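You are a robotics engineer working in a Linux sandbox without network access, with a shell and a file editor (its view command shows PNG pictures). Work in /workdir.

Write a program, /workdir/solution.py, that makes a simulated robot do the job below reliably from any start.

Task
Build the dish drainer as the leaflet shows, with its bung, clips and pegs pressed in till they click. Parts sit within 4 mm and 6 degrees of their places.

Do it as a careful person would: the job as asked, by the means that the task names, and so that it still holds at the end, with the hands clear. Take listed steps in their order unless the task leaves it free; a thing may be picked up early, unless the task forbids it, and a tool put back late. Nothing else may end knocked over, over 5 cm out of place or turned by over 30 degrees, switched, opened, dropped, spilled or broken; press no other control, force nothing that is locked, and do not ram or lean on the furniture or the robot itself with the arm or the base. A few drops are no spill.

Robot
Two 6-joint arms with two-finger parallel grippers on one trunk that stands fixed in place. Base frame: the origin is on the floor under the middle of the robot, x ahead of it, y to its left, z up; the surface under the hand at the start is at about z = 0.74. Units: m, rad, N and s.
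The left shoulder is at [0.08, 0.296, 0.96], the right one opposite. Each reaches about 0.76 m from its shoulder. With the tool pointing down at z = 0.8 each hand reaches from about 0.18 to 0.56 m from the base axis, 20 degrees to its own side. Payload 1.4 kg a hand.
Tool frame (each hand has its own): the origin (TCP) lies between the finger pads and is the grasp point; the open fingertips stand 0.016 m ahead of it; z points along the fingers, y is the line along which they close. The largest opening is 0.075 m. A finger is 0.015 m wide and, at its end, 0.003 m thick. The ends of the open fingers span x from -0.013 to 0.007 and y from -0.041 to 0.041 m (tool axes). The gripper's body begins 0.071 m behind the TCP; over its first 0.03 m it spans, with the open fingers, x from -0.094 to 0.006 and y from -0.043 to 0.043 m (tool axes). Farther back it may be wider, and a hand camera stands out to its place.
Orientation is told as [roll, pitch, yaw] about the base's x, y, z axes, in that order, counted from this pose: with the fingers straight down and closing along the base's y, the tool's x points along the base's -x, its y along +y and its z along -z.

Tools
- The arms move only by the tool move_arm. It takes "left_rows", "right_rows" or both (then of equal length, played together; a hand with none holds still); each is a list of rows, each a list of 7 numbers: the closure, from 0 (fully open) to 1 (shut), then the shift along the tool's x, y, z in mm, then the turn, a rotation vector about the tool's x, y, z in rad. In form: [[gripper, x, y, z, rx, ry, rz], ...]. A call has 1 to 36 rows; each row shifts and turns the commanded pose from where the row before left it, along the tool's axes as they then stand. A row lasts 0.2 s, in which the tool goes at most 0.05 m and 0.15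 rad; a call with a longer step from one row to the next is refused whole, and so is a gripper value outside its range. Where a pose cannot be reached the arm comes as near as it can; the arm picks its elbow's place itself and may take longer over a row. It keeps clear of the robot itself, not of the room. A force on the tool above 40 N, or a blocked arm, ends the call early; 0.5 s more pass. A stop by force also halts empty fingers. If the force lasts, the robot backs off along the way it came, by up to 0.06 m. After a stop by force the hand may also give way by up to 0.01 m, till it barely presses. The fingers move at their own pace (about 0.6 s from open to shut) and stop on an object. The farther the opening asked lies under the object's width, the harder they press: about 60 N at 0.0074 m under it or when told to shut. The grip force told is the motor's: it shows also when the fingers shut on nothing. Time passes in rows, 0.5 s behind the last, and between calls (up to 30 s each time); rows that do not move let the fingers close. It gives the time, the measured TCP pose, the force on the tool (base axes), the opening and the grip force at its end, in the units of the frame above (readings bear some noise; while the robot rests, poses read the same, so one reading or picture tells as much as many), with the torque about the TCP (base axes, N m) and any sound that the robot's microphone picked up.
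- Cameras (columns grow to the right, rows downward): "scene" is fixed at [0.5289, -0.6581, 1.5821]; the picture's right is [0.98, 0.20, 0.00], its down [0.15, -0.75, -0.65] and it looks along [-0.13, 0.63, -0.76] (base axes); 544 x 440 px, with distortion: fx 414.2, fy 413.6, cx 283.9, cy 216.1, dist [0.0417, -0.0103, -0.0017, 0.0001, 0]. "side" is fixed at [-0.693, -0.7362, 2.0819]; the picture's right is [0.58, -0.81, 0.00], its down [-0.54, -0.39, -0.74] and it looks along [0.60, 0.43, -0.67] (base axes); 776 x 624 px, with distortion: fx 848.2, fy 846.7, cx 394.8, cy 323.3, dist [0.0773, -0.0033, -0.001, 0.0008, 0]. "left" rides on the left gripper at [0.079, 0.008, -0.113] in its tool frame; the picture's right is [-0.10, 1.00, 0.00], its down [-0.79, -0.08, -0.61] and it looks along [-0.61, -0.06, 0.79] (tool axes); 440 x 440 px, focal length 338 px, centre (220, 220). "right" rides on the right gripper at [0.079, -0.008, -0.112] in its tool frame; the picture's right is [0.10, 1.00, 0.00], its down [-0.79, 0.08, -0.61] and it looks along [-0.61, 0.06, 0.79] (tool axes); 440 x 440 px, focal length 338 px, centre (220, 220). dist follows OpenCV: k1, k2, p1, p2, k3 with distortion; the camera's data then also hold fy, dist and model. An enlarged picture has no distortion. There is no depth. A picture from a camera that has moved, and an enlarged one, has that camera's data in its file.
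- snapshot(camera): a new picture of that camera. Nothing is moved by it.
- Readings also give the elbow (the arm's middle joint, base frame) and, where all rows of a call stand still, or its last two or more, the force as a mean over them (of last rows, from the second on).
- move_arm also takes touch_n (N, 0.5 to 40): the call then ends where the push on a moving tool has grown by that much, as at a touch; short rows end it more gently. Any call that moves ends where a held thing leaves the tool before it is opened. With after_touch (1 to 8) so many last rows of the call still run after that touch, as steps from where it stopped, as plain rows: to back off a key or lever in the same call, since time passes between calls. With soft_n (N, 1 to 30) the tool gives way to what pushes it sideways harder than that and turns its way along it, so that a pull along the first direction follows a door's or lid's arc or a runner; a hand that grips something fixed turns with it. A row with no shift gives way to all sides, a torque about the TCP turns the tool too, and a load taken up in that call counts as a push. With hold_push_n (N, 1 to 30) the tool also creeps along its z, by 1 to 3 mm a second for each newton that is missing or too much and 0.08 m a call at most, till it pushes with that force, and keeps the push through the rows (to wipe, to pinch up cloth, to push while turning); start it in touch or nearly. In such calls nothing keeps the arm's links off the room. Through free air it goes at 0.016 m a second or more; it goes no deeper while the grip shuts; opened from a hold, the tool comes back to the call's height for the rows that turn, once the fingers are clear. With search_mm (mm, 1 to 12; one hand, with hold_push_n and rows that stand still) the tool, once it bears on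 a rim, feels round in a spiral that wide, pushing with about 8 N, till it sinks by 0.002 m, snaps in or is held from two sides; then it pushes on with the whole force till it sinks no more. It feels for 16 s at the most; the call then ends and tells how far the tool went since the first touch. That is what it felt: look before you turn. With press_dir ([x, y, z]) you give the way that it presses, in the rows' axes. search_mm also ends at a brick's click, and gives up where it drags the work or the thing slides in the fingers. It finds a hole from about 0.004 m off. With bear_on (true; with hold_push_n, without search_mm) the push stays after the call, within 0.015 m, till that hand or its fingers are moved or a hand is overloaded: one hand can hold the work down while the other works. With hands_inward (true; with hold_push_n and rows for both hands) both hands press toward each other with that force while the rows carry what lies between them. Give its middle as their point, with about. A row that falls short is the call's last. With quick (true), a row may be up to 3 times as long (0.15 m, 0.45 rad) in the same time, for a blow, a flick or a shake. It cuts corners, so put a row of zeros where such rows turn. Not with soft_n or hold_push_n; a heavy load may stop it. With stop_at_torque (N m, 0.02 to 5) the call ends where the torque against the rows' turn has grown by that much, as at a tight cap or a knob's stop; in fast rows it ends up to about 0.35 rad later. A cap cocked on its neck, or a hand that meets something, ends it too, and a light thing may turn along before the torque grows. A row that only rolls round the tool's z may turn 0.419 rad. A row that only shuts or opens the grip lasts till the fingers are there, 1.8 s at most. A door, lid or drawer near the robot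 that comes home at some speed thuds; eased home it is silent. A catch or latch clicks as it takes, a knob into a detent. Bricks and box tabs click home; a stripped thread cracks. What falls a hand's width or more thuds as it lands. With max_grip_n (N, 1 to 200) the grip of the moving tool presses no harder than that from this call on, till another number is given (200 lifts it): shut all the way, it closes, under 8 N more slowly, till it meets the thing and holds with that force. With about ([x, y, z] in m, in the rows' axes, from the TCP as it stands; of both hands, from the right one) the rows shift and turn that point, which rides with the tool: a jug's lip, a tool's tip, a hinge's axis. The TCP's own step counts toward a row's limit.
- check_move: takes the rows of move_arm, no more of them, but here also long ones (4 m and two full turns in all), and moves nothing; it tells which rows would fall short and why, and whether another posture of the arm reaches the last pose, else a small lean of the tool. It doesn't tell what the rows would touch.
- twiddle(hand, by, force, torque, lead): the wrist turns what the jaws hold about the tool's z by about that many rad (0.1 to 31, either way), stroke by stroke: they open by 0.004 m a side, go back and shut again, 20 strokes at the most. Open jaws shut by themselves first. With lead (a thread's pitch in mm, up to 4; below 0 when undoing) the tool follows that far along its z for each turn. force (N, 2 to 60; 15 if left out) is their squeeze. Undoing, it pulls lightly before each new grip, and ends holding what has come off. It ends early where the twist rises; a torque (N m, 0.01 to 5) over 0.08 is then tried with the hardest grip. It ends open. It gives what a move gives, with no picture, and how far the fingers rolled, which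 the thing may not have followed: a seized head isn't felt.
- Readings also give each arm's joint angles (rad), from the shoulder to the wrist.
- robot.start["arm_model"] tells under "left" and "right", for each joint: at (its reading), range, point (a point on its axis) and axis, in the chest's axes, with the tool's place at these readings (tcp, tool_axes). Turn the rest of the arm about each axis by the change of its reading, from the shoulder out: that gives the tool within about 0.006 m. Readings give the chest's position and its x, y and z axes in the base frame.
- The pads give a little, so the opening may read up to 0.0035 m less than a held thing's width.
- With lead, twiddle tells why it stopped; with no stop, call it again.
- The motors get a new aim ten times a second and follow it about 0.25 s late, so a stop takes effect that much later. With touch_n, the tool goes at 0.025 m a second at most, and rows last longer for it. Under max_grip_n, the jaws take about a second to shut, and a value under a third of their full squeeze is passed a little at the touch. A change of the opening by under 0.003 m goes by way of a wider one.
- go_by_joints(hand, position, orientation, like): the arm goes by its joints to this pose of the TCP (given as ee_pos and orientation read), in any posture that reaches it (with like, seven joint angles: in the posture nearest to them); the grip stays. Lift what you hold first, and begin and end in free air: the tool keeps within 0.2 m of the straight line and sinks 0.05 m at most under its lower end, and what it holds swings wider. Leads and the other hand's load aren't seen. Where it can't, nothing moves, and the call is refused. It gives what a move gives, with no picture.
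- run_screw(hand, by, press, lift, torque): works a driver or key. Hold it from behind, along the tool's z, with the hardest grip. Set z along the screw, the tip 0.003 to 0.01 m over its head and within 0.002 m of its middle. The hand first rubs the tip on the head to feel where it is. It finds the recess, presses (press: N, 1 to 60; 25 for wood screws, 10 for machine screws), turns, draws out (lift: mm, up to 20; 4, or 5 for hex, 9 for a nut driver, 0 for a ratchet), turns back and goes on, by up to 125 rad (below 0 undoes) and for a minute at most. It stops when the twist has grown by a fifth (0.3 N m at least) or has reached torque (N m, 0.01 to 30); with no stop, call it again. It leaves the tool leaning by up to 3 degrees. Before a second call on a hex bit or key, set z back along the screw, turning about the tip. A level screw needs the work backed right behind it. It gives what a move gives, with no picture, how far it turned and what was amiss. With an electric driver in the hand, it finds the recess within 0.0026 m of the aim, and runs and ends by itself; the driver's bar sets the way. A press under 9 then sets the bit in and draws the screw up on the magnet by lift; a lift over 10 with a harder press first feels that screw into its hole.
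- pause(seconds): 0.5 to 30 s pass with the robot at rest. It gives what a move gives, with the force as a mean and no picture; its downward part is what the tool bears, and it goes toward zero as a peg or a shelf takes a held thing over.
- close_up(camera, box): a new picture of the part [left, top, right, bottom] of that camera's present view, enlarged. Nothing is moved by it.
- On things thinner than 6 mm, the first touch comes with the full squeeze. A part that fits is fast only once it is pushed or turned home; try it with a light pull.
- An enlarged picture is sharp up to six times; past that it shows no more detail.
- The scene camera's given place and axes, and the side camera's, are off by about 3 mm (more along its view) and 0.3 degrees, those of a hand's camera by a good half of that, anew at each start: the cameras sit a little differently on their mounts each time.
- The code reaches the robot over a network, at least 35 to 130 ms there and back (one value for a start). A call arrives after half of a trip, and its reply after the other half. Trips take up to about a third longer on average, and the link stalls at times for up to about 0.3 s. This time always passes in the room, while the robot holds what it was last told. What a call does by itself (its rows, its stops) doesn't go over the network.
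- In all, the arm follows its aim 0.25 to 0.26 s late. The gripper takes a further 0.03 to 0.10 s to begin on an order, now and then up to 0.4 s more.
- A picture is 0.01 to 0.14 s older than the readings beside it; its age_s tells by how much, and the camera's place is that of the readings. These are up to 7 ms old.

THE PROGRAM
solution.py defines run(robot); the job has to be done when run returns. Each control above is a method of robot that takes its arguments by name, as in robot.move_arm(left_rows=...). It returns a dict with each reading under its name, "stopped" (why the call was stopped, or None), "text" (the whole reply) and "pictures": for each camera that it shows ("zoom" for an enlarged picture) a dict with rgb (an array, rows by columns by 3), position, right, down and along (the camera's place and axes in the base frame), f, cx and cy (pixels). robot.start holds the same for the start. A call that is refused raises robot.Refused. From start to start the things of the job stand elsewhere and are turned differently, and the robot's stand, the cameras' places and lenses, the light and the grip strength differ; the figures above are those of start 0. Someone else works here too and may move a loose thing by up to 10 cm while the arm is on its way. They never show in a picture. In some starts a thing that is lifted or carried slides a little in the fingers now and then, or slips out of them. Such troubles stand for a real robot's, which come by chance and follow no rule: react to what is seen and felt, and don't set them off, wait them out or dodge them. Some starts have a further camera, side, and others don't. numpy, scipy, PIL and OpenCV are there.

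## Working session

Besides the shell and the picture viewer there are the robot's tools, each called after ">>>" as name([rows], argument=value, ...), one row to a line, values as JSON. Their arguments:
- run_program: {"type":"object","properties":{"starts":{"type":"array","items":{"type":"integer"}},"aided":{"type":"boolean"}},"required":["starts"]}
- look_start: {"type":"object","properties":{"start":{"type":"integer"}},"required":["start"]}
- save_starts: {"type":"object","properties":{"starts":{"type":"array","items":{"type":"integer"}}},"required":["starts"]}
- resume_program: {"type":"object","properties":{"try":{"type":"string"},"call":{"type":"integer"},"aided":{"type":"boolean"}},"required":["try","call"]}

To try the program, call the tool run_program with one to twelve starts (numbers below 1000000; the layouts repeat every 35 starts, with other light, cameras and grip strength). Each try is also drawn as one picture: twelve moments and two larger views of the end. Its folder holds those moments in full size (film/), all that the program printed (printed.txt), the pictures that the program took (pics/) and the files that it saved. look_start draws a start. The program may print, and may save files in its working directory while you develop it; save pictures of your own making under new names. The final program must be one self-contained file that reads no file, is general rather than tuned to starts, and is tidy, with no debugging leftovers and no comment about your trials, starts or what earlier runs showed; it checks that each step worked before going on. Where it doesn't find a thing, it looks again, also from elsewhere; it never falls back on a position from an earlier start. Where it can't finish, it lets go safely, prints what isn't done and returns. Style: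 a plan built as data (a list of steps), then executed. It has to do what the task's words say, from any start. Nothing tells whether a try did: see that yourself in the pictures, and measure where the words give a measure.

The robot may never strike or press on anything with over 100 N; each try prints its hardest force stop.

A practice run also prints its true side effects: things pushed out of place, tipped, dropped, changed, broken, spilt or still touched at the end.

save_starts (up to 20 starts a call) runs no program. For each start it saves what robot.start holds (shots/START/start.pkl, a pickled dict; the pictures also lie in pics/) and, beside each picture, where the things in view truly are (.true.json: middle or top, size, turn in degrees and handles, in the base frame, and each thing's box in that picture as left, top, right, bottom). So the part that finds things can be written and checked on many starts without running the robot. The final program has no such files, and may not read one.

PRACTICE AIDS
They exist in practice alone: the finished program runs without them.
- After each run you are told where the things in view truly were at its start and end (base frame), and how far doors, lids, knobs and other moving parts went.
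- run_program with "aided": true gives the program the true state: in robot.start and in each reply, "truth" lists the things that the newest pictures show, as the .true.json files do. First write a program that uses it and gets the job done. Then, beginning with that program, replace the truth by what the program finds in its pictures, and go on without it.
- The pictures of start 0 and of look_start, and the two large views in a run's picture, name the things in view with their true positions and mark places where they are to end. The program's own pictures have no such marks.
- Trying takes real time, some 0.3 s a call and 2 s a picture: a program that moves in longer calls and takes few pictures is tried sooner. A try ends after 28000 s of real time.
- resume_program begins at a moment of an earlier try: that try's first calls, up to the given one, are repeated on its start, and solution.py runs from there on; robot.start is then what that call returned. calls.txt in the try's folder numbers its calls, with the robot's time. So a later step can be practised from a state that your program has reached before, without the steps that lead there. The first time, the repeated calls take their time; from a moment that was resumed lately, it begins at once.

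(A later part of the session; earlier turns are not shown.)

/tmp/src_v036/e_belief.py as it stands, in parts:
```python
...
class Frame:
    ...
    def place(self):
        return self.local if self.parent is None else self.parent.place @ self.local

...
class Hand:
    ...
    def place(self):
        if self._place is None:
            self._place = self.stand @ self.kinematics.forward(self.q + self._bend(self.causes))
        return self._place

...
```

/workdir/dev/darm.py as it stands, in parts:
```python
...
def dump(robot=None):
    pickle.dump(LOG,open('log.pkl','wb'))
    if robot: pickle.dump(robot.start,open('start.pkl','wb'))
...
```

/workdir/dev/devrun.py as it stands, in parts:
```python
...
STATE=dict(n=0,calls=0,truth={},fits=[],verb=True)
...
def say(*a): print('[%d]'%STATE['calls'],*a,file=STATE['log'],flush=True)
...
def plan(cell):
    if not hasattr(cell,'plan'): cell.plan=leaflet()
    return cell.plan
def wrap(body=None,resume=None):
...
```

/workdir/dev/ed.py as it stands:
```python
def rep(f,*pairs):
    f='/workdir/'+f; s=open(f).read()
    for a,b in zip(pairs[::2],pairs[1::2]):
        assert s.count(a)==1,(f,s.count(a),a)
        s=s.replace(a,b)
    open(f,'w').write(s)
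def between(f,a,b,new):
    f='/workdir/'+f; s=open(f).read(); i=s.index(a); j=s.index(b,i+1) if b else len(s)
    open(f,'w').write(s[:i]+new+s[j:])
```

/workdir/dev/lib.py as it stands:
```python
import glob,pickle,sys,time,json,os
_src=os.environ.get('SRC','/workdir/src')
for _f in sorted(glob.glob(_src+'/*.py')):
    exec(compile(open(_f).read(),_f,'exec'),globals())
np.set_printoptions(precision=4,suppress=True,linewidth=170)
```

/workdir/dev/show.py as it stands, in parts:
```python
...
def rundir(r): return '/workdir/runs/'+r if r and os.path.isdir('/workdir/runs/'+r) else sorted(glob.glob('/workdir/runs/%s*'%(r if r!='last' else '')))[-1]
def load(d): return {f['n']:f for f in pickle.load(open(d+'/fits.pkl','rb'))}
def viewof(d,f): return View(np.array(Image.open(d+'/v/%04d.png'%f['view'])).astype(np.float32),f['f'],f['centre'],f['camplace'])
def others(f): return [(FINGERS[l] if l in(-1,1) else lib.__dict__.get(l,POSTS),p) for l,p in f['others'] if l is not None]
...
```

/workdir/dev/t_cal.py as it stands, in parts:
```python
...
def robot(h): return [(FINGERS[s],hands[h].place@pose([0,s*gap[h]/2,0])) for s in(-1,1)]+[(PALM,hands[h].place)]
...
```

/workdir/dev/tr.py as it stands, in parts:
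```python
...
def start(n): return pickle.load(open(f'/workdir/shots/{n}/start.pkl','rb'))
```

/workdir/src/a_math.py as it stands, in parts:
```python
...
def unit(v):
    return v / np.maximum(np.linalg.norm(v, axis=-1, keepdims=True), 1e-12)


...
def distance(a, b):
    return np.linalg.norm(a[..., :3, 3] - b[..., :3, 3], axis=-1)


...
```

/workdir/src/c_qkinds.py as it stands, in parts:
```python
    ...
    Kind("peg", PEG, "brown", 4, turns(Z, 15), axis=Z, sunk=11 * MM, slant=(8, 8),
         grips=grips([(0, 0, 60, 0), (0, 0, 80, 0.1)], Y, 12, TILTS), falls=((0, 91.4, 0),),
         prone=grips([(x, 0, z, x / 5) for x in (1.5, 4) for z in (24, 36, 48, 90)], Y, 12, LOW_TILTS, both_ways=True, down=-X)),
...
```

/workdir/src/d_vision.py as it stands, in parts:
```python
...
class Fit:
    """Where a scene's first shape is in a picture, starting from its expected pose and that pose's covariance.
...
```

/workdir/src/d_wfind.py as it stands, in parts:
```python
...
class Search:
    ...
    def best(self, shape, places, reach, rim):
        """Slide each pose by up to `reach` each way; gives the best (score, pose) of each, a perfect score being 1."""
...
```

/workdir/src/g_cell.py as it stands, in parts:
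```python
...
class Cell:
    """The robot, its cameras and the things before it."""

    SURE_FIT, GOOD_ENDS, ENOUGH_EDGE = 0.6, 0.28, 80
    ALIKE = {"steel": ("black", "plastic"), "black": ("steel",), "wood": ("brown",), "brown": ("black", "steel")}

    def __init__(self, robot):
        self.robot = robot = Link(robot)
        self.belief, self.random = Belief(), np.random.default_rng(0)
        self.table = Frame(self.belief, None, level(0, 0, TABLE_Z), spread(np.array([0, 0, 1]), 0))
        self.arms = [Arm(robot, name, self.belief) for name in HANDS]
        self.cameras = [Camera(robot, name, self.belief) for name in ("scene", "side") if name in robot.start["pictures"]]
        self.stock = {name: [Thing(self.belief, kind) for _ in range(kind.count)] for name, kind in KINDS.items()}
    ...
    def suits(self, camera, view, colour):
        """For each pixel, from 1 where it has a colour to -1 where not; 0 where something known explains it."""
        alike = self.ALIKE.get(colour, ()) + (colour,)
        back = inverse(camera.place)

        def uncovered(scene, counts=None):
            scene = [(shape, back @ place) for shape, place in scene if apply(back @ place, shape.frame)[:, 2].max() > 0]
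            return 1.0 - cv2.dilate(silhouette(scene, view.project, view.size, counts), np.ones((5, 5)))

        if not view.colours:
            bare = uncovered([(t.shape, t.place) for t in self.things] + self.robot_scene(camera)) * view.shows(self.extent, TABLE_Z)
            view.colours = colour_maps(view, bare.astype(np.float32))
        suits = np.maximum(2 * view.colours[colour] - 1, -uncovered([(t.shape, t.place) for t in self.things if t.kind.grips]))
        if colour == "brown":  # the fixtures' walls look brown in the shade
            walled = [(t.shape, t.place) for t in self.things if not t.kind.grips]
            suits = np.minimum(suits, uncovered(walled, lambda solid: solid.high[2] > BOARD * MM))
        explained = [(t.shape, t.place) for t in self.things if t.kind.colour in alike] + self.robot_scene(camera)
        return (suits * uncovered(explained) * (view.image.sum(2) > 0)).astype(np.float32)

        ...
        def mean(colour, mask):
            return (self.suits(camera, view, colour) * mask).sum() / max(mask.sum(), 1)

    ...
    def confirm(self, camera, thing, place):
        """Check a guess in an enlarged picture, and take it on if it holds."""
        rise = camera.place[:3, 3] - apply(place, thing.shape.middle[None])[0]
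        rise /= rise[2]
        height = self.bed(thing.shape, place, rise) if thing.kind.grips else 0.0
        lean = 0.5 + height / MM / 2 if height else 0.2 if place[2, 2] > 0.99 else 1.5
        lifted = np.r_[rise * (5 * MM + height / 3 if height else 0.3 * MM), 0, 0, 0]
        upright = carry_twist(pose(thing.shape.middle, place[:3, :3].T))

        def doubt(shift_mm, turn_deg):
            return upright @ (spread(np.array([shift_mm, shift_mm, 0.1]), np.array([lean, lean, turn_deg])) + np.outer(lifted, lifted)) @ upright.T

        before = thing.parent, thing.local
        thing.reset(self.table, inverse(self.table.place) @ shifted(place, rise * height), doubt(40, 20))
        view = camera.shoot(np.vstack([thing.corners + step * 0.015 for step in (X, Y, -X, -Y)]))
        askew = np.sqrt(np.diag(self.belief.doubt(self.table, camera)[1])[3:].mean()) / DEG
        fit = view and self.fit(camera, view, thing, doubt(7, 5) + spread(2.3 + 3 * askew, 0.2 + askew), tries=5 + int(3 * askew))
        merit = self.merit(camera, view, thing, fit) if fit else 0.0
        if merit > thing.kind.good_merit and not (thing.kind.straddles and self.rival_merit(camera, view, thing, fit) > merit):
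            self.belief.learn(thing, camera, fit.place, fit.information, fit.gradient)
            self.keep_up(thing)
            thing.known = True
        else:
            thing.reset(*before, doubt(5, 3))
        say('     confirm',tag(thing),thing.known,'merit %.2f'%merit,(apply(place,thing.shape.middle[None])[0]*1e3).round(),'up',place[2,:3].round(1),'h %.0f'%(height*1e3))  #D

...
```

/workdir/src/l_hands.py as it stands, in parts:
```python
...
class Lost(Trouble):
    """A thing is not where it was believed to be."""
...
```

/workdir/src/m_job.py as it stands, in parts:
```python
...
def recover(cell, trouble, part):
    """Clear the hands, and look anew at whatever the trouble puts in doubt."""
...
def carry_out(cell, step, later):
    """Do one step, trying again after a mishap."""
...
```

View /workdir/pics/m.png

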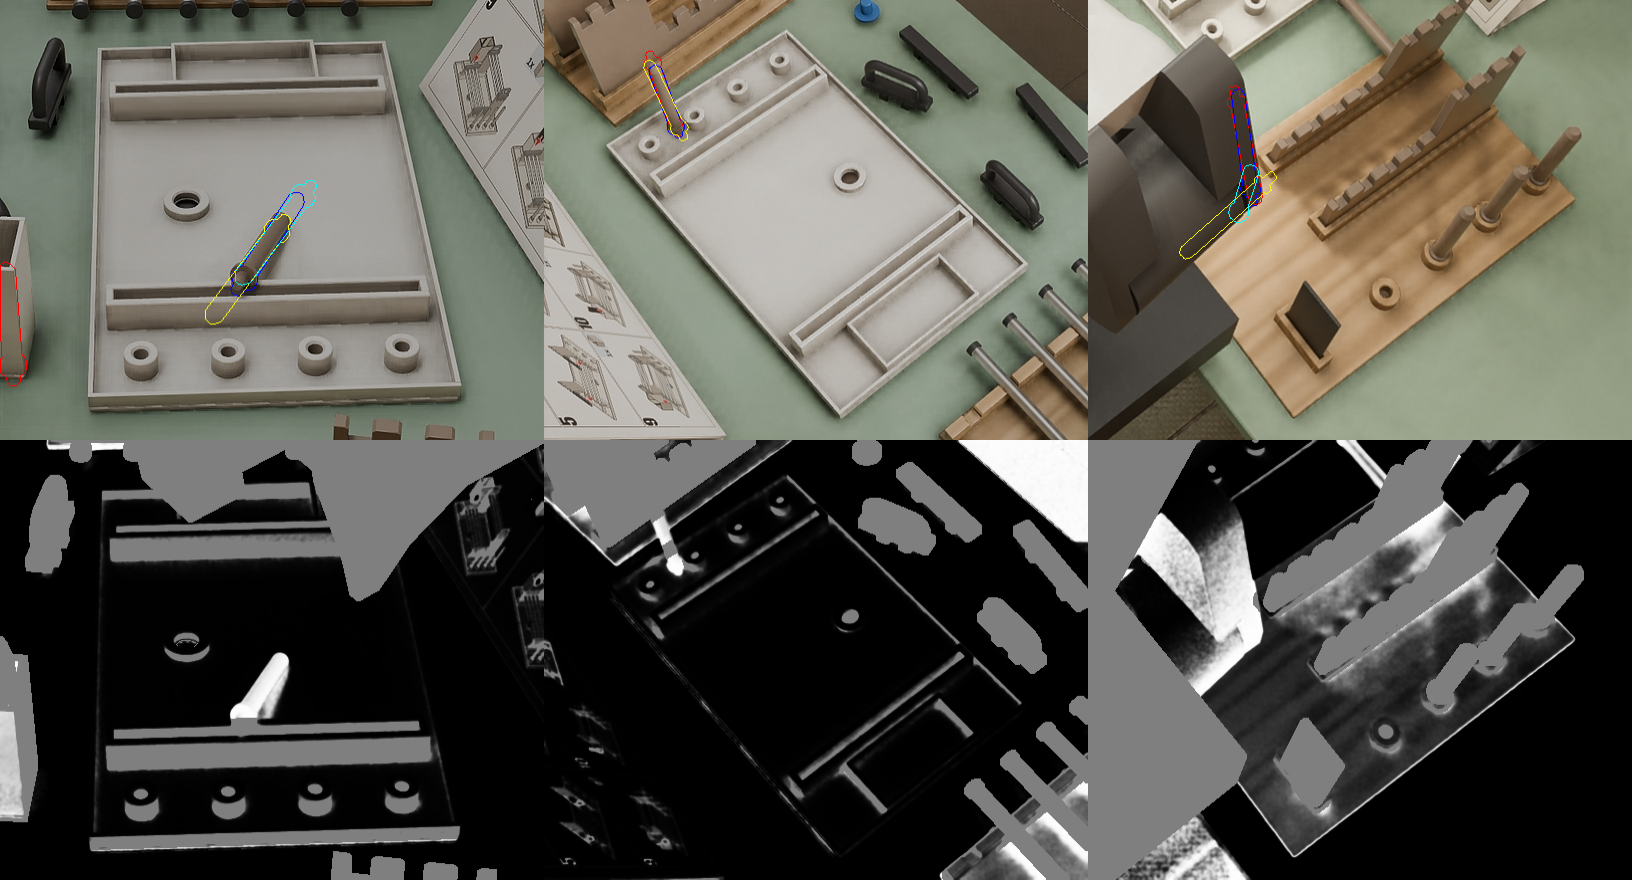

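```bash
cd /workdir; python - <<'E'
import sys; sys.path.insert(0,'dev')
from ed import *
rep('src/g_cell.py','''        if colour == "brown":  # the fixtures' walls look brown in the shade
            walled = [(t.shape, t.place) for t in self.things if not t.kind.grips]
            suits = np.minimum(suits, uncovered(walled, lambda solid: solid.high[2] > BOARD * MM))
''','''        if colour == "brown":  # anything but a floor may look brown on its shady side
            suits = np.minimum(suits, uncovered([(t.shape, t.place) for t in self.things], lambda solid: solid.high[2] > BOARD * MM))
''',', "brown": ("black", "steel")}','}',
'''        lean = 0.5 + height / MM / 2 if height else 0.2 if place[2, 2] > 0.99 else 1.5
''','''        lean = 0.2 if place[2, 2] > 0.99 and not height else max(1.5, 0.5 + height / MM / 2, 7 * (thing.kind.name == "peg"))
''')
rep('src/c_qkinds.py','falls=((0, 91.4, 0),),','falls=((0, 91.4, 0), (0, 72, 0), (0, 108, 0)),')
E
cat > solution.py <<'E'
import sys; sys.path.insert(0,'/workdir/dev')
from devrun import *
CK={25:77,57:67,52:101}
def run(robot):
    t=robot.start['clock']; best=None
    for s,c in CK.items():
        l=open('/workdir/runs/038_start%d/calls.txt'%s).read().split('\n'); tt=[float(x.split()[1]) for x in l if x.split()[:1]==[str(c)]][0]
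        if best is None or abs(tt-t)<best[0]: best=(abs(tt-t),s,c)
    def body(cell):
        STATE['cap']=STATE['calls']+170
        PL=plan(cell); step=[s for s in PL if s.part=='peg'][1]; lost=[a.held for a in cell.arms if a.held][0]
        recover(cell,Lost(lost,'in the hand'),'peg')
        if lost.known:
            for t in cell.stock['peg']:
                if t is not lost: t.fitted=True
            carry_out(cell,step,[]); say('DONE')
    wrap(body,('038_start%d'%best[1],best[2]))(robot)
E
cp solution.py dev/pegtest.py; for s in 25:77 57:67 52:101; do grep "^${s#*:} " runs/038_start${s%:*}/calls.txt; done
```

```text
77 119.2 s move_arm
67 111.8 s move_arm
101 157.3 s move_arm
```

>>> resume_program(try="runs/038_start25", call=77)

```text
start 25: the program ran to its end; ended at 200 s after 50 calls; force stops 0; side effects: none; picture: runs/039_start25/film.png
truly, at the start (base frame, m): rack side middle [0.408, -0.218, 0.808], turned -101.0 degrees; rack side middle [0.396, -0.282, 0.808], turned -101.0 degrees; rack rod middle [0.295, 0.414, 0.761], turned -91.0 degrees; rack rod middle [0.335, 0.413, 0.761], turned -91.0 degrees; rack rod middle [0.375, 0.412, 0.761], turned -91.0 degrees; rack rod middle [0.413, 0.411, 0.761], turned -91.0 degrees; rack rod middle [0.455, 0.41, 0.761], turned -91.0 degrees; rack rod middle [0.495, 0.409, 0.761], turned -91.0 degrees; rack rod middle [0.628, 0.432, 0.75], turned 45.0 degrees; cutlery pot middle [0.222, -0.036, 0.782], turned 85.0 degrees; pot divider middle [0.227, -0.31, 0.798], turned -101.0 degrees; drain bung middle [0.233, -0.114, 0.752], turned -157.0 degrees; long clip middle [0.219, 0.193, 0.749], turned -3.0 degrees; handle clip middle [0.273, 0.203, 0.765], turned -11.0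 degrees; long clip middle [0.176, 0.16, 0.749], turned -10.0 degrees; handle clip middle [0.236, 0.062, 0.765], turned 35.0 degrees
truly, at the end (base frame, m): rack side middle [0.408, -0.218, 0.808], turned -101.0 degrees; rack side middle [0.396, -0.282, 0.808], turned -101.0 degrees; rack rod middle [0.295, 0.414, 0.761], turned -91.0 degrees; rack rod middle [0.335, 0.413, 0.761], turned -91.0 degrees; rack rod middle [0.375, 0.412, 0.761], turned -91.0 degrees; rack rod middle [0.413, 0.411, 0.761], turned -91.0 degrees; rack rod middle [0.455, 0.41, 0.761], turned -91.0 degrees; rack rod middle [0.495, 0.409, 0.761], turned -91.0 degrees; rack rod middle [0.628, 0.432, 0.75], turned 45.0 degrees; cutlery pot middle [0.222, -0.036, 0.782], turned 85.0 degrees; pot divider middle [0.227, -0.31, 0.798], turned -101.0 degrees; drain bung middle [0.233, -0.114, 0.752], turned -157.0 degrees; long clip middle [0.219, 0.193, 0.749], turned -3.0 degrees; handle clip middle [0.273, 0.203, 0.765], turned -11.0 degrees; long clip middle [0.176, 0.16, 0.749], turned -10.0 degrees; handle clip middle [0.236, 0.062, 0.765], turned 35.0 degrees
```

>>> resume_program(try="runs/038_start57", call=67)

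```text
start 57: the program ran to its end; ended at 164 s after 43 calls; force stops 0; side effects: none; picture: runs/040_start57/film.png
truly, at the start (base frame, m): rack side middle [0.547, -0.193, 0.808], turned -86.0 degrees; rack side middle [0.552, -0.258, 0.808], turned -86.0 degrees; rack rod middle [0.348, 0.358, 0.761], turned -91.0 degrees; rack rod middle [0.388, 0.357, 0.761], turned -91.0 degrees; rack rod middle [0.428, 0.357, 0.761], turned -91.0 degrees; rack rod middle [0.466, 0.356, 0.761], turned -91.0 degrees; rack rod middle [0.508, 0.356, 0.761], turned -91.0 degrees; rack rod middle [0.548, 0.355, 0.761], turned -91.0 degrees; rack rod middle [0.758, 0.322, 0.746], turned 64.0 degrees; cutlery pot middle [0.35, -0.213, 0.79], turned 24.0 degrees; pot divider middle [0.397, -0.329, 0.798], turned -86.0 degrees; drain bung middle [0.378, -0.11, 0.752], turned -168.0 degrees; long clip middle [0.337, 0.118, 0.749], turned -8.0 degrees; handle clip middle [0.421, 0.152, 0.765], turned -1.0 degrees; long clip middle [0.368, -0.01, 0.749], turned 0.0 degrees; handle clip middle [0.422, -0.009, 0.765], turned 21.0 degrees
truly, at the end (base frame, m): rack side middle [0.547, -0.193, 0.808], turned -86.0 degrees; rack side middle [0.552, -0.258, 0.808], turned -86.0 degrees; rack rod middle [0.348, 0.358, 0.761], turned -91.0 degrees; rack rod middle [0.388, 0.357, 0.761], turned -91.0 degrees; rack rod middle [0.428, 0.357, 0.761], turned -91.0 degrees; rack rod middle [0.466, 0.356, 0.761], turned -91.0 degrees; rack rod middle [0.508, 0.356, 0.761], turned -91.0 degrees; rack rod middle [0.548, 0.355, 0.761], turned -91.0 degrees; rack rod middle [0.758, 0.322, 0.746], turned 64.0 degrees; cutlery pot middle [0.35, -0.213, 0.79],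 turned 24.0 degrees; pot divider middle [0.397, -0.329, 0.798], turned -86.0 degrees; drain bung middle [0.378, -0.11, 0.752], turned -168.0 degrees; long clip middle [0.337, 0.118, 0.749], turned -8.0 degrees; handle clip middle [0.421, 0.152, 0.765], turned -1.0 degrees; long clip middle [0.368, -0.01, 0.749], turned 0.0 degrees; handle clip middle [0.422, -0.009, 0.765], turned 21.0 degrees
```

>>> resume_program(try="runs/038_start52", call=101)

```text
start 52: the program ran to its end; ended at 342 s after 171 calls; force stops 0; side effects: none; picture: runs/041_start52/film.png
truly, at the start (base frame, m): rack side middle [0.383, -0.338, 0.808], turned -92.0 degrees; rack side middle [0.381, -0.403, 0.808], turned -92.0 degrees; rack rod middle [0.226, 0.265, 0.761], turned -90.0 degrees; rack rod middle [0.181, 0.312, 0.746], turned 90.0 degrees; rack rod middle [0.306, 0.265, 0.761], turned -90.0 degrees; rack rod middle [0.344, 0.265, 0.761], turned -90.0 degrees; rack rod middle [0.63, 0.337, 0.746], turned -63.0 degrees; rack rod middle [0.426, 0.265, 0.761], turned -90.0 degrees; rack rod middle [0.466, 0.265, 0.761], turned -90.0 degrees; cutlery pot middle [0.198, -0.129, 0.782], turned -7.0 degrees; pot divider middle [0.219, -0.458, 0.798], turned -92.0 degrees; drain bung middle [0.251, -0.241, 0.752], turned 167.0 degrees; long clip middle [0.193, 0.052, 0.749], turned 1.0 degrees; handle clip middle [0.243, 0.065, 0.765], turned -4.0 degrees; long clip middle [0.226, -0.047, 0.749], turned -91.0 degrees; handle clip middle [0.264, -0.13, 0.765], turned -13.0 degrees
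truly, at the end (base frame, m): rack side middle [0.383, -0.343, 0.808], turned -92.0 degrees; rack side middle [0.381, -0.403, 0.808], turned -92.0 degrees; rack rod middle [0.226, 0.265, 0.761], turned -90.0 degrees; rack rod middle [0.181, 0.312, 0.746], turned 90.0 degrees; rack rod middle [0.306, 0.265, 0.761], turned -90.0 degrees; rack rod middle [0.344, 0.265, 0.761], turned -90.0 degrees; rack rod middle [0.63, 0.337, 0.746], turned -63.0 degrees; rack rod middle [0.426, 0.265, 0.761], turned -90.0 degrees; rack rod middle [0.466, 0.265, 0.761], turned -90.0 degrees; cutlery pot middle [0.198, -0.129, 0.782], turned -7.0 degrees; pot divider middle [0.219, -0.458, 0.798], turned -92.0 degrees; drain bung middle [0.251, -0.241, 0.752], turned 167.0 degrees; long clip middle [0.193, 0.052, 0.749], turned 1.0 degrees; handle clip middle [0.243, 0.065, 0.765], turned -4.0 degrees; long clip middle [0.226, -0.047, 0.749], turned -91.0 degrees; handle clip middle [0.264, -0.13, 0.765], turned -13.0 degrees
RuntimeError: cap
```

```bash
cd /workdir; for d in $(ls -d runs/039* runs/040* runs/041*); do echo == $d; grep -a "confirm\|=====\|TROUBLE\|DONE\|>>\|rror" $d/log.txt | cut -c1-120 | head -30; done
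```

```text
== runs/039_start25
[87]      confirm peg2 False merit 0.00 [ 654. -186.  760.] up [-1.   0.   0.3] h 7
[88]      confirm peg2 False merit 0.00 [ 660. -185.  760.] up [-1.   0.  -0.3] h 7
[89]      confirm peg2 True merit 1.55 [410.  27. 760.] up [-1.   0.  -0.3] h 7
[89] ===== peg2 left cost 5.9 [ 1.  0. 48.] lean 15 handover
[122]    >> ['heard: snap']
[127] DONE
== runs/040_start57
[77]      confirm peg3 False merit 0.00 [ 597. -140.  760.] up [-1.   0.   0.3] h 7
[78]      confirm peg3 False merit 0.00 [ 591. -160.  760.] up [-1.   0.  -0.3] h 13
[79]      confirm peg3 False merit 1.13 [ 599. -137.  760.] up [-1.   0.  -0.3] h 7
[80]      confirm peg3 True merit 1.45 [ 605. -116.  791.] up [0. 0. 1.] h 7
[80] ===== peg3 right cost 1.7 [ 0.  0. 80.] lean 40 
[105]    >> ['heard: snap']
[110] DONE
== runs/041_start52
[111]      confirm peg3 False merit 0.00 [ 445. -290.  760.] up [-1.   0.   0.3] h 7
[112]      confirm peg3 False merit 0.00 [ 445. -287.  760.] up [-1.   0.  -0.3] h 7
[113]      confirm peg3 False merit 0.00 [ 453. -293.  747.] up [-1.  0. -0.] h 10
[114]      confirm peg3 False merit 0.00 [ 447. -297.  760.] up [-1.   0.  -0.3] h 13
[117]      confirm peg3 False merit 0.00 [ 445. -287.  760.] up [-1.   0.  -0.3] h 7
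[118]      confirm peg3 False merit 0.00 [ 445. -290.  760.] up [-1.   0.   0.3] h 7
[119]      confirm peg3 False merit 0.00 [ 441. -296.  760.] up [-1.   0.  -0.3] h 7
[120]      confirm peg3 False merit 0.00 [ 441. -285.  747.] up [-1.  0. -0.] h 7
[124]      confirm peg3 False merit 0.00 [ 445. -291.  760.] up [-1.   0.   0.3] h 7
[125]      confirm peg3 False merit 0.00 [ 445. -288.  760.] up [-1.   0.  -0.3] h 7
[126]      confirm peg3 False merit 0.00 [ 453. -294.  747.] up [-1.  0. -0.] h 13
[127]      confirm peg3 False merit 0.00 [ 447. -299.  760.] up [-1.   0.  -0.3] h 28
[130]      confirm peg3 False merit 0.00 [ 445. -291.  760.] up [-1.   0.   0.3] h 7
[131]      confirm peg3 False merit 0.00 [ 445. -288.  760.] up [-1.   0.  -0.3] h 7
[132]      confirm peg3 False merit 0.00 [ 453. -294.  747.] up [-1.  0. -0.] h 7
[133]      confirm peg3 False merit 0.00 [ 447. -299.  760.] up [-1.   0.  -0.3] h 28
[137]      confirm peg3 False merit 0.00 [ 444. -290.  760.] up [-1.   0.   0.3] h 7
[138]      confirm peg3 False merit 0.00 [ 444. -291.  760.] up [-1.   0.  -0.3] h 7
[139]      confirm peg3 False merit 0.00 [ 456. -294.  747.] up [-1.  0. -0.] h 22
[140]      confirm peg3 False merit 0.00 [ 444. -291.  760.] up [-1.   0.   0.3] h 7
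[147]      confirm peg3 False merit 0.00 [ 445. -288.  760.] up [-1.   0.   0.3] h 7
[148]      confirm peg3 False merit 0.00 [ 454. -296.  747.] up [-1.  0. -0.] h 13
[149]      confirm peg3 False merit 0.00 [ 445. -291.  760.] up [-1.   0.   0.3] h 7
[150]      confirm peg3 False merit 0.00 [ 443. -291.  760.] up [-1.   0.  -0.3] h 7
[154]      confirm peg3 False merit 0.00 [ 444. -285.  760.] up [-1.   0.   0.3] h 7
[155]      confirm peg3 False merit 0.00 [ 455. -294.  747.] up [-1.  0. -0.] h 10
[156]      confirm peg3 False merit 0.00 [ 453. -297.  747.] up [-1.  0. -0.] h 10
[157]      confirm peg3 False merit 0.00 [ 446. -294.  760.] up [-1.   0.  -0.3] h 7
[160]      confirm peg3 False merit 0.00 [ 446. -290.  760.] up [-1.   0.   0.3] h 7
[161]      confirm peg3 False merit 0.00 [ 445. -290.  760.] up [-1.   0.  -0.3] h 7
```

```bash
cd /workdir; cat dev/show.py | head -20; grep -a -B1 "confirm" runs/041_start52/log.txt | grep -a fit | cut -c1-90 | awk 'NR%3==1' | head -24
```

```text
"""show.py RUN cols scale n n n : overlays of logged fits"""
from lib import *
from models import draw,save
from PIL import Image
import lib
def rundir(r): return '/workdir/runs/'+r if r and os.path.isdir('/workdir/runs/'+r) else sorted(glob.glob('/workdir/runs/%s*'%(r if r!='last' else '')))[-1]
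def load(d): return {f['n']:f for f in pickle.load(open(d+'/fits.pkl','rb'))}
def viewof(d,f): return View(np.array(Image.open(d+'/v/%04d.png'%f['view'])).astype(np.float32),f['f'],f['centre'],f['camplace'])
def others(f): return [(FINGERS[l] if l in(-1,1) else lib.__dict__.get(l,POSTS),p) for l,p in f['others'] if l is not None]
if __name__=='__main__':
    d=rundir(sys.argv[1]); F=load(d); ims=[]; sc=float(sys.argv[3])
    for n in sys.argv[4:]:
        f=F[int(n.rstrip('r'))]; v=viewof(d,f); sh=KINDS[f['kind']].shape
        img=cv2.resize((255*(v.image/255)**.75).astype('uint8'),None,fx=sc,fy=sc,interpolation=cv2.INTER_AREA if sc<1 else cv2.INTER_CUBIC)
        if not n.endswith('r'): draw(v,[(sh,f['place'])]+others(f),img=img,scale=sc,most=700)
        cv2.putText(img,'%s %s %.2f'%(n,f['tag'],f['score']),(4,14),0,.45,(255,255,0)); ims.append(img)
    save(ims,int(sys.argv[2]))
[111]   fit 91 scene peg3 0.28 440 sur 2.4 e0.32 [-20.1 -10.3  14.9] [-1.4 13.7  3.4]
[114]   fit 94 scene peg3 0.29 429 sur 4.2 e0.52 [-16.7  -6.5  -1. ] [9.8 1.9 5.4]
[119]   fit 99 side peg3 0.26 392 sur 2.1 e0.19 [-2.7  0.1  0.3] [-8.4  4.7  2.5]
[125]   fit 104 scene peg3 0.22 337 sur 1.8 e0.20 [ -6.5   8.7 -19.4] [-1.6 -6.1  3.2]
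[130]   fit 109 scene peg3 0.26 383 sur 3.1 e0.30 [-0.9  0.7  1.3] [ 5.7 -1.2  7.3]
[133]   fit 112 scene peg3 0.29 445 sur 3.1 e0.50 [-1.8  2.1  0.1] [ 10.4   2.2 -11.5]
[139]   fit 117 right peg3 0.31 475 sur 1.7 e0.32 [-6.  -8.8  1.9] [ 5.4  0.6 -0.4]
[148]   fit 124 right peg3 0.29 500 sur 3.4 e0.22 [-6.8 -7.   0.2] [-0.4  2.8 -2.9]
[154]   fit 128 right peg3 0.25 475 sur 2.3 e0.21 [19.3  0.9  1.9] [  0.4 -10.6   0.3]
[157]   fit 131 right peg3 0.24 380 sur 3.5 e0.25 [19.1  6.  -9.7] [ 5.9 -6.2  2.9]
[162]   fit 136 scene peg3 0.29 445 sur 1.8 e0.50 [-1.   2.8  0.3] [  9.9   2.6 -12.9]
[166]   fit 139 scene peg3 0.25 419 sur 1.3 e0.37 [-10.3  -6.7   1.2] [ 3.4 -0.3 -1.7]
[170]   fit 142 scene peg3 0.35 381 sur 1.6 e0.02 [ 1.3  1.4 -0.9] [-2.1 -2.6 -6. ]
[175]   fit 147 side peg3 0.25 459 sur 1.4 e0.13 [-6.5  3.8  4.2] [-1.9  7.2 -0.3]
[180]   fit 151 side peg3 0.39 500 sur 1.4 e0.04 [11.5  3.2  4. ] [  8.  -17.4   4.9]
[183]   fit 154 side peg3 0.35 500 sur 1.1 e0.01 [ 5.  -0.4  0.2] [ 2.7 -6.3  1.9]
[187]   fit 157 side peg3 0.33 300 sur 1.9 e0.20 [ 8.9 -6.2 10.3] [ 0.5 -9.7 -9.3]
[195]   fit 162 scene peg3 0.37 359 sur 2.2 e0.00 [7.4 5.  8.4] [ 10.9 -10.5  -4.1]
[198]   fit 165 scene peg3 0.34 353 sur 2.3 e0.02 [-2.9  5.6 -0. ] [ 5.3  5.5 -6.8]
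[205]   fit 170 scene peg3 0.35 369 sur 1.7 e0.01 [ 4.4 -3.4  5.7] [-1.6 -2.1 -7.9]
[212]   fit 174 left peg3 0.29 412 sur 2.5 e0.10 [ -0.8  -2.6 -26.5] [1.4 8.  8.1]
[215]   fit 177 left peg3 0.32 500 sur 1.8 e0.09 [ 10.1   3.4 -10.9] [ 2.6 -3.  -1.8]
[221]   fit 181 left peg3 0.43 494 sur 3.3 e0.08 [-1.5  4.7 -3.8] [ 0.8  2.2 -1.2]
[228]   fit 186 right peg3 0.25 477 sur 0.9 e0.24 [12.9 10.8  5. ] [  8.3   2.3 -14.4]
```

```bash
cd /workdir/dev; python show.py 041_start52 4 .8 91 94 99 109 117 124 128 131; sed -n 110,260p ../src/d_vision.py
```

```text
        shade *= np.where(nearer < -3 * MM, 0.88, 1)
        lit = colour * shade[..., None]
        contrast = np.linalg.norm(lit[2] - lit[1], axis=1) / (np.linalg.norm(lit[2] + lit[1], axis=1) / 2 + 40)
        shiny = (colour[1:3] == COLOURS["steel"]).all(2).any(0) & (colour[1:3].min((0, 2)) > 50)
        tint = unit(lit[2]) - unit(lit[1])
        tinted = shiny & (np.linalg.norm(tint, axis=1) > 0.08)
        contrast[shiny] = np.maximum(contrast[shiny], 0.3)
        keep = np.flatnonzero(~hidden & ~smooth & (contrast > 0.03))
        keep = keep[np.linspace(0, len(keep) - 1, min(len(keep), most)).astype(int)]

        self.view, self.count = view, len(keep)
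        self.edge, self.share, self.points = edge[keep], share[keep], points[keep]
        self.pixels, self.across = pixels[keep], across[keep]
        self.change = np.where(tinted[:, None], 2 * unit(tint), unit(lit[2] - lit[1]))[keep]
        self.doubt = np.where(shiny, 0.3, np.where(alike | (contrast < 0.2), 0.5, 0.12))[keep]
        self.weight = np.clip(contrast[keep] / 0.4, 0.25, 1) * np.where(alike[keep], 0.6, 1)
        self.own = apply(inverse(place), self.points)
        z = self.points[:, 2:]
        self.pull = np.c_[self.across, -(self.across * self.points[:, :2] / z).sum(1)] * view.f / z @ place[:3, :3]
        self.jacobian = np.c_[self.pull, np.cross(self.own, self.pull)]
        length = np.argmax(shape.high - shape.low)
        beyond = self.own[:, length] > shape.middle[length]
        self.end_weights = self.weight * abs(unit(self.pull)[:, length]) * np.array([beyond, ~beyond])
        outward = (index[1] == 0) * 1.0 - (index[2] == 0)
        self.swell = (outward * np.where(shiny, 0.5 * MM, 0.2 * MM))[keep] * view.f / z[:, 0]

    def search(self, reach):
        """Look across each point for edges: their strength (0 to 1) and exact offset, for each pixel of offset."""
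        offsets = np.arange(-reach - 2, reach + 3)
        line = self.pixels[:, None] + offsets[:, None] * self.across[:, None]
        beside = self.across[:, None, ::-1] * [1, -1]
        profile = sum(self.view.sample(line + k * beside) for k in (-1.5, 0, 1.5)) / 3
        slope = (profile[:, 2:] - profile[:, :-2]) / 2
        doubt = self.doubt[:, None]
        steep = np.maximum((slope * self.change[:, None]).sum(2), 0) * (1 - doubt)
        steep += np.linalg.norm(slope, axis=2) * doubt
        before, here, after = steep[:, :-2], steep[:, 1:-1], steep[:, 2:]
        peak = (here > before) & (here >= after) & self.view.holds(line[:, 2:-2], 2)
        sharp = np.maximum(here - 1.0, 0) / (np.linalg.norm(profile[:, 2:-2], axis=2) + 50)
        self.strength = np.where(peak, sharp ** 2 / (sharp ** 2 + 0.025 ** 2) * (0.7 + 0.3 * np.tanh(sharp * 6)), 0)
        self.offset = offsets[2:-2] + np.where(peak, (after - before) / np.maximum(4 * here - 2 * (before + after), 1e-6), 0)
        self.reach = reach

    def support(self, blur):
        """For each point and pixel of offset, how well an edge nearby would agree."""
        steps = np.arange(-self.reach, self.reach + 1)
        out = np.zeros_like(self.strength)
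        for k in range(-int(2.5 * blur), int(2.5 * blur) + 1):
            gap = np.roll(self.offset, k, 1) - steps
            out = np.maximum(out, np.roll(self.strength, k, 1) * np.exp(-0.5 * (gap / blur) ** 2))
        ends = self.end_weights.sum(0)
        weight = self.weight + ends * np.clip(0.25 * self.weight.sum() / (ends.sum() + 1e-6) - 1, 0, 4)
        return np.pad(out * weight[:, None] / weight.sum(), ((0, 0), (1, 1)))

    def match(self, moved, blur):
        """Each point's best edge near where it has moved: its offset, and its weight from 0 to 1."""
        agree = self.strength * np.exp(-0.5 * ((self.offset - moved[:, None]) / blur) ** 2)
        best = np.arange(self.count), agree.argmax(1)
        return self.offset[best], agree[best]


class Fit:
    """Where a scene's first shape is in a picture, starting from its expected pose and that pose's covariance.

    `score` tells how much of its outline lies on edges, and `ends` the same for the worse of its two ends.
    """

    REACH = 12

    def __init__(self, view, scene, covariance):
        self.shape, self.expected = scene[0]
        self.place, self.others = self.expected, scene[1:]
        self.prior = np.linalg.inv(covariance + spread(0.05, 0.03))
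        self.random = np.random.default_rng(0)
        self.score, self.ends, self.count, self.surprise = 0.0, 0.0, 0, 0.0
        edges = self._outline(view)
        if edges is None:
            return
        blur = np.sqrt(np.percentile((edges.jacobian @ covariance * edges.jacobian).sum(1), 80))
        extent = np.ptp(edges.pixels, axis=0).max()
        times = 1
        while 2.5 * blur > self.REACH * times and extent > 50 * times and times < 8:
            times *= 2
        reach = int(np.clip(3 * blur / times, 6, 2 * self.REACH))
        open_range = covariance + spread(0.05, 0.03)
        while times >= 1:
            small = view.shrunk(times)
            for coarse in (True, True, False)[0 if reach > 8 else 1:]:
                edges = self._outline(small, 250 if coarse else 500)
                if edges is None:
                    break
                edges.search(reach if coarse else 4)
                self._settle(edges, self._explore(edges, open_range) if coarse else np.zeros(6))
            else:
                loose = edges.jacobian.T @ edges.jacobian / edges.count / 1.5 ** 2
                open_range, reach = np.linalg.inv(self.prior + loose), 8
            times //= 2
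        if edges is None:
            self.score, self.count = 0.0, 0
        off = difference(self.expected, self.place)
        self.surprise = np.sqrt(off @ self.prior @ off)

    def _outline(self, view, most=120):
        edges = Outline(view, [(self.shape, self.place)] + self.others, most)
        return edges if edges.count >= 15 else None

    def _explore(self, edges, covariance):
        """Cross-entropy search for the twist that puts most edge points on edges."""
        off = difference(self.expected, self.place)
        mean, best = np.zeros(6), np.zeros(6)
        covariance = covariance * 1.5
        rows = np.arange(edges.count) * (2 * edges.reach + 3) + edges.reach + 1
        for blur, draws in ((2.5, 1500), (2.0, 700), (1.5, 400), (1.2, 400), (1.0, 300)):
            twists = mean + self.random.standard_normal((draws, 6)) @ np.linalg.cholesky(covariance).T
            twists[0], twists[1] = best, 0
            moved = np.clip(np.rint(twists @ edges.jacobian.T), -edges.reach - 1, edges.reach + 1).astype(int)
            score = edges.support(blur).ravel()[rows + moved].sum(1)
            score -= 0.004 * ((twists + off) @ self.prior * (twists + off)).sum(1)
            elite = twists[np.argsort(-score)[:25]]
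            best, mean = elite[0], elite[:8].mean(0)
            covariance = np.cov(elite.T) + 0.08 * covariance
        return best

    def _settle(self, edges, twist):
        """Weighted least squares. Neighbouring points err together, and the whole silhouette may seem to swell or shrink."""
        off = difference(self.expected, self.place)
        model_error = 0.3 * MM * edges.view.f / np.median(edges.points[:, 2])
        worth = min(40 / edges.weight.sum(), 0.3) / (0.5 ** 2 + model_error ** 2)
        swell = 0.0
        for blur in (2.0, 1.5, 1.2, 1.0, 1.0, 1.0):
            offset, agree = edges.match(edges.jacobian @ twist + swell * edges.swell, blur)
            weights = agree * edges.weight * worth
            absorbed = weights * edges.swell / (weights @ edges.swell ** 2 + 1)
            weighted = (edges.jacobian.T - np.outer(absorbed @ edges.jacobian, edges.swell)) * weights
            self.information = weighted @ edges.jacobian
            twist = np.linalg.solve(self.information + self.prior, weighted @ offset - self.prior @ off)
            swell = np.clip(absorbed @ (offset - edges.jacobian @ twist), -1.5, 1.5)
        self.gradient = weighted @ (offset - edges.jacobian @ twist)
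        self.place = nudged(self.place, twist)
        self.score, self.count = agree @ edges.weight / edges.weight.sum(), edges.count
        amounts = edges.end_weights.sum(1)
        shown = amounts > max(0.15 * amounts.max(), 1)
        self.ends = min((edges.end_weights @ agree)[shown] / amounts[shown]) * (0.2 + 0.4 * shown.sum()) if shown.any() else 0.3
```

View /workdir/pics/m.png

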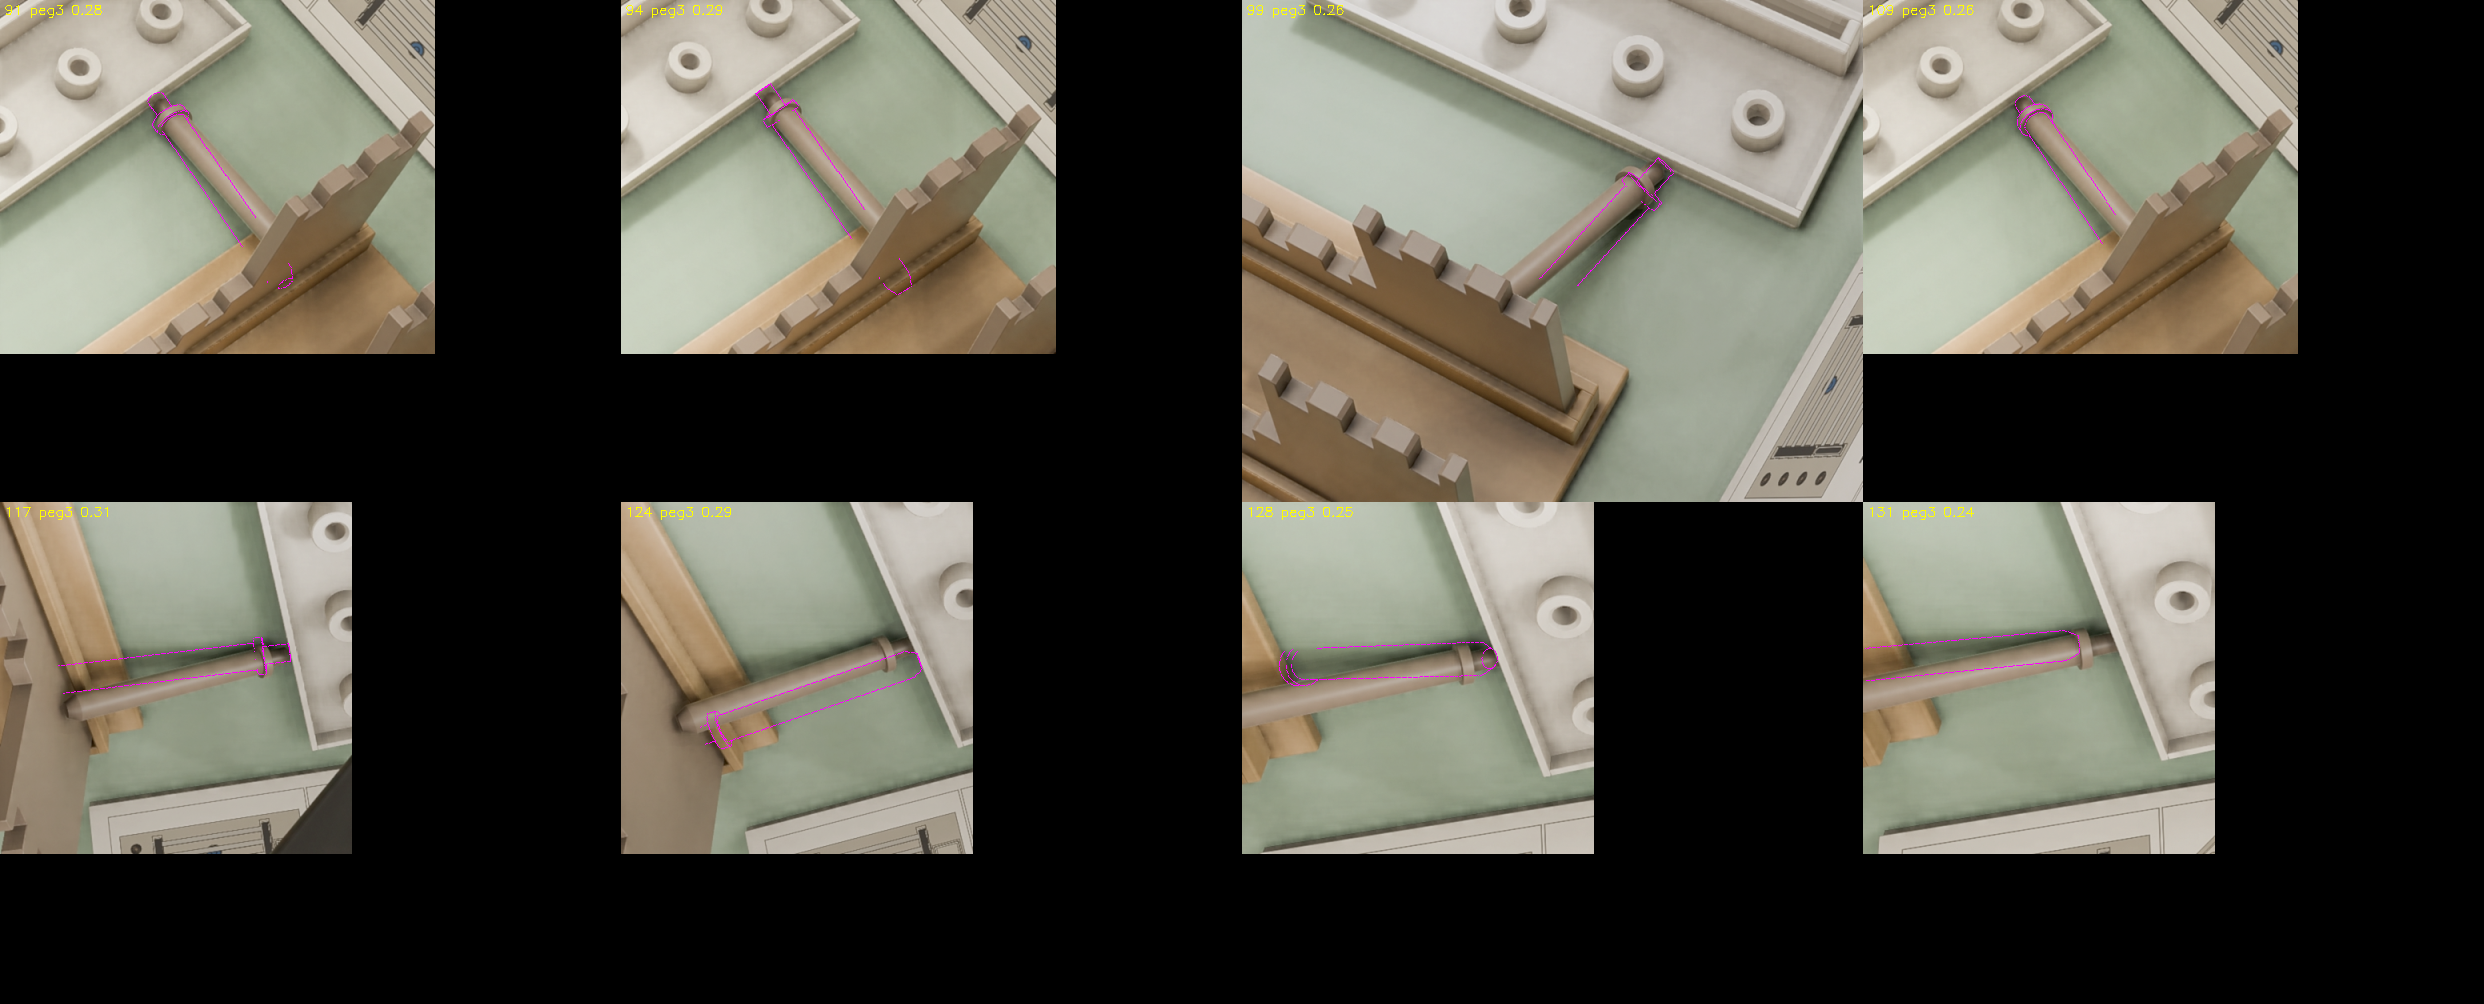

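```bash
cd /workdir; cat > dev/t_refit.py <<'E'
"""t_refit.py out kinds step RUN...: refit logged fits with the present code"""
from show import *
from multiprocessing import Pool
def one(a):
    d,f=a; v=viewof(d,f); g=Fit(v,[(KINDS[f['kind']].shape,f['rel'])]+others(f),f['cov']); return d[-10:],f['n'],f['kind'],f['cam'],g.score,g.ends,g.place
if __name__=='__main__':
    jobs=[(d,f) for r in sys.argv[4:] for d in [rundir(r)] for f in list(load(d).values())[::int(sys.argv[3])] if f['kind'] in sys.argv[2].split(',')]
    pickle.dump(Pool(2).map(one,jobs,8),open(sys.argv[1],'wb'))
E
cd dev; time python t_refit.py /tmp/a.pkl peg,side 1 038_start57 036 039 040
python - <<'E'
from ed import *
rep('src/d_vision.py','''        tinted = shiny & (np.linalg.norm(tint, axis=1) > 0.08)
''','''        tinted = np.linalg.norm(tint, axis=1) > 0.08
        brown = (colour[1:3] == COLOURS["brown"]).all(2).any(0)  # lit from above, it is as bright as the table
''','''        self.change = np.where(tinted[:, None], 2 * unit(tint), unit(lit[2] - lit[1]))[keep]
''','''        self.changes = np.array([np.where((tinted & by_hue)[:, None], 2 * unit(tint), unit(lit[2] - lit[1]))[keep]
                                 for by_hue in (shiny, shiny | brown)])
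''','''np.maximum((slope * self.change[:, None]).sum(2), 0)''','''(slope * self.changes[:, :, None]).sum(3).max(0, initial=0)''')
E
python t_refit.py /tmp/b.pkl peg,side 1 038_start57 036 039 040; python t_refit.py /tmp/c.pkl peg 1 041; python - <<'E'
from lib import *
A,B,C=(pickle.load(open('/tmp/%s.pkl'%x,'rb')) for x in 'abc')
for k in ('peg','side'):
  for lo,hi in ((0,.35),(.35,.5),(.5,1)):
    P=[(a,b) for a,b in zip(A,B) if a[2]==k and lo<a[4]<=hi]
    if P: print(k,lo,len(P),'score %.2f -> %.2f'%(np.mean([a[4] for a,b in P]),np.mean([b[4] for a,b in P])),'ends %.2f -> %.2f'%(np.mean([a[5] for a,b in P]),np.mean([b[5] for a,b in P])),'shift',np.percentile([distance(a[6],b[6])*1e3 for a,b in P],[50,90,99]).round(2))
print([(c[1],c[3][0],round(c[4],2),round(c[5],2)) for c in C[:50]])
E
```

```text
Traceback (most recent call last):
  File "/workdir/dev/t_refit.py", line 7, in <module>
    jobs=[(d,f) for r in sys.argv[4:] for d in [rundir(r)] for f in list(load(d).values())[::int(sys.argv[3])] if f['kind'] in sys.argv[2].split(',')]
                                                                         ~~~~^^^
  File "/workdir/dev/show.py", line 7, in load
    def load(d): return {f['n']:f for f in pickle.load(open(d+'/fits.pkl','rb'))}
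                                                       ~~~~^^^^^^^^^^^^^^^^^^^^
FileNotFoundError: [Errno 2] No such file or directory: '/workdir/runs/036_start59/fits.pkl'

real	0m0.742s
user	0m0.724s
sys	0m0.096s
Traceback (most recent call last):
  File "/workdir/dev/t_refit.py", line 7, in <module>
    jobs=[(d,f) for r in sys.argv[4:] for d in [rundir(r)] for f in list(load(d).values())[::int(sys.argv[3])] if f['kind'] in sys.argv[2].split(',')]
                                                                         ~~~~^^^
  File "/workdir/dev/show.py", line 7, in load
    def load(d): return {f['n']:f for f in pickle.load(open(d+'/fits.pkl','rb'))}
                                                       ~~~~^^^^^^^^^^^^^^^^^^^^
FileNotFoundError: [Errno 2] No such file or directory: '/workdir/runs/036_start59/fits.pkl'
Traceback (most recent call last):
  File "<stdin>", line 2, in <module>
  File "<stdin>", line 2, in <genexpr>
FileNotFoundError: [Errno 2] No such file or directory: '/tmp/a.pkl'
```

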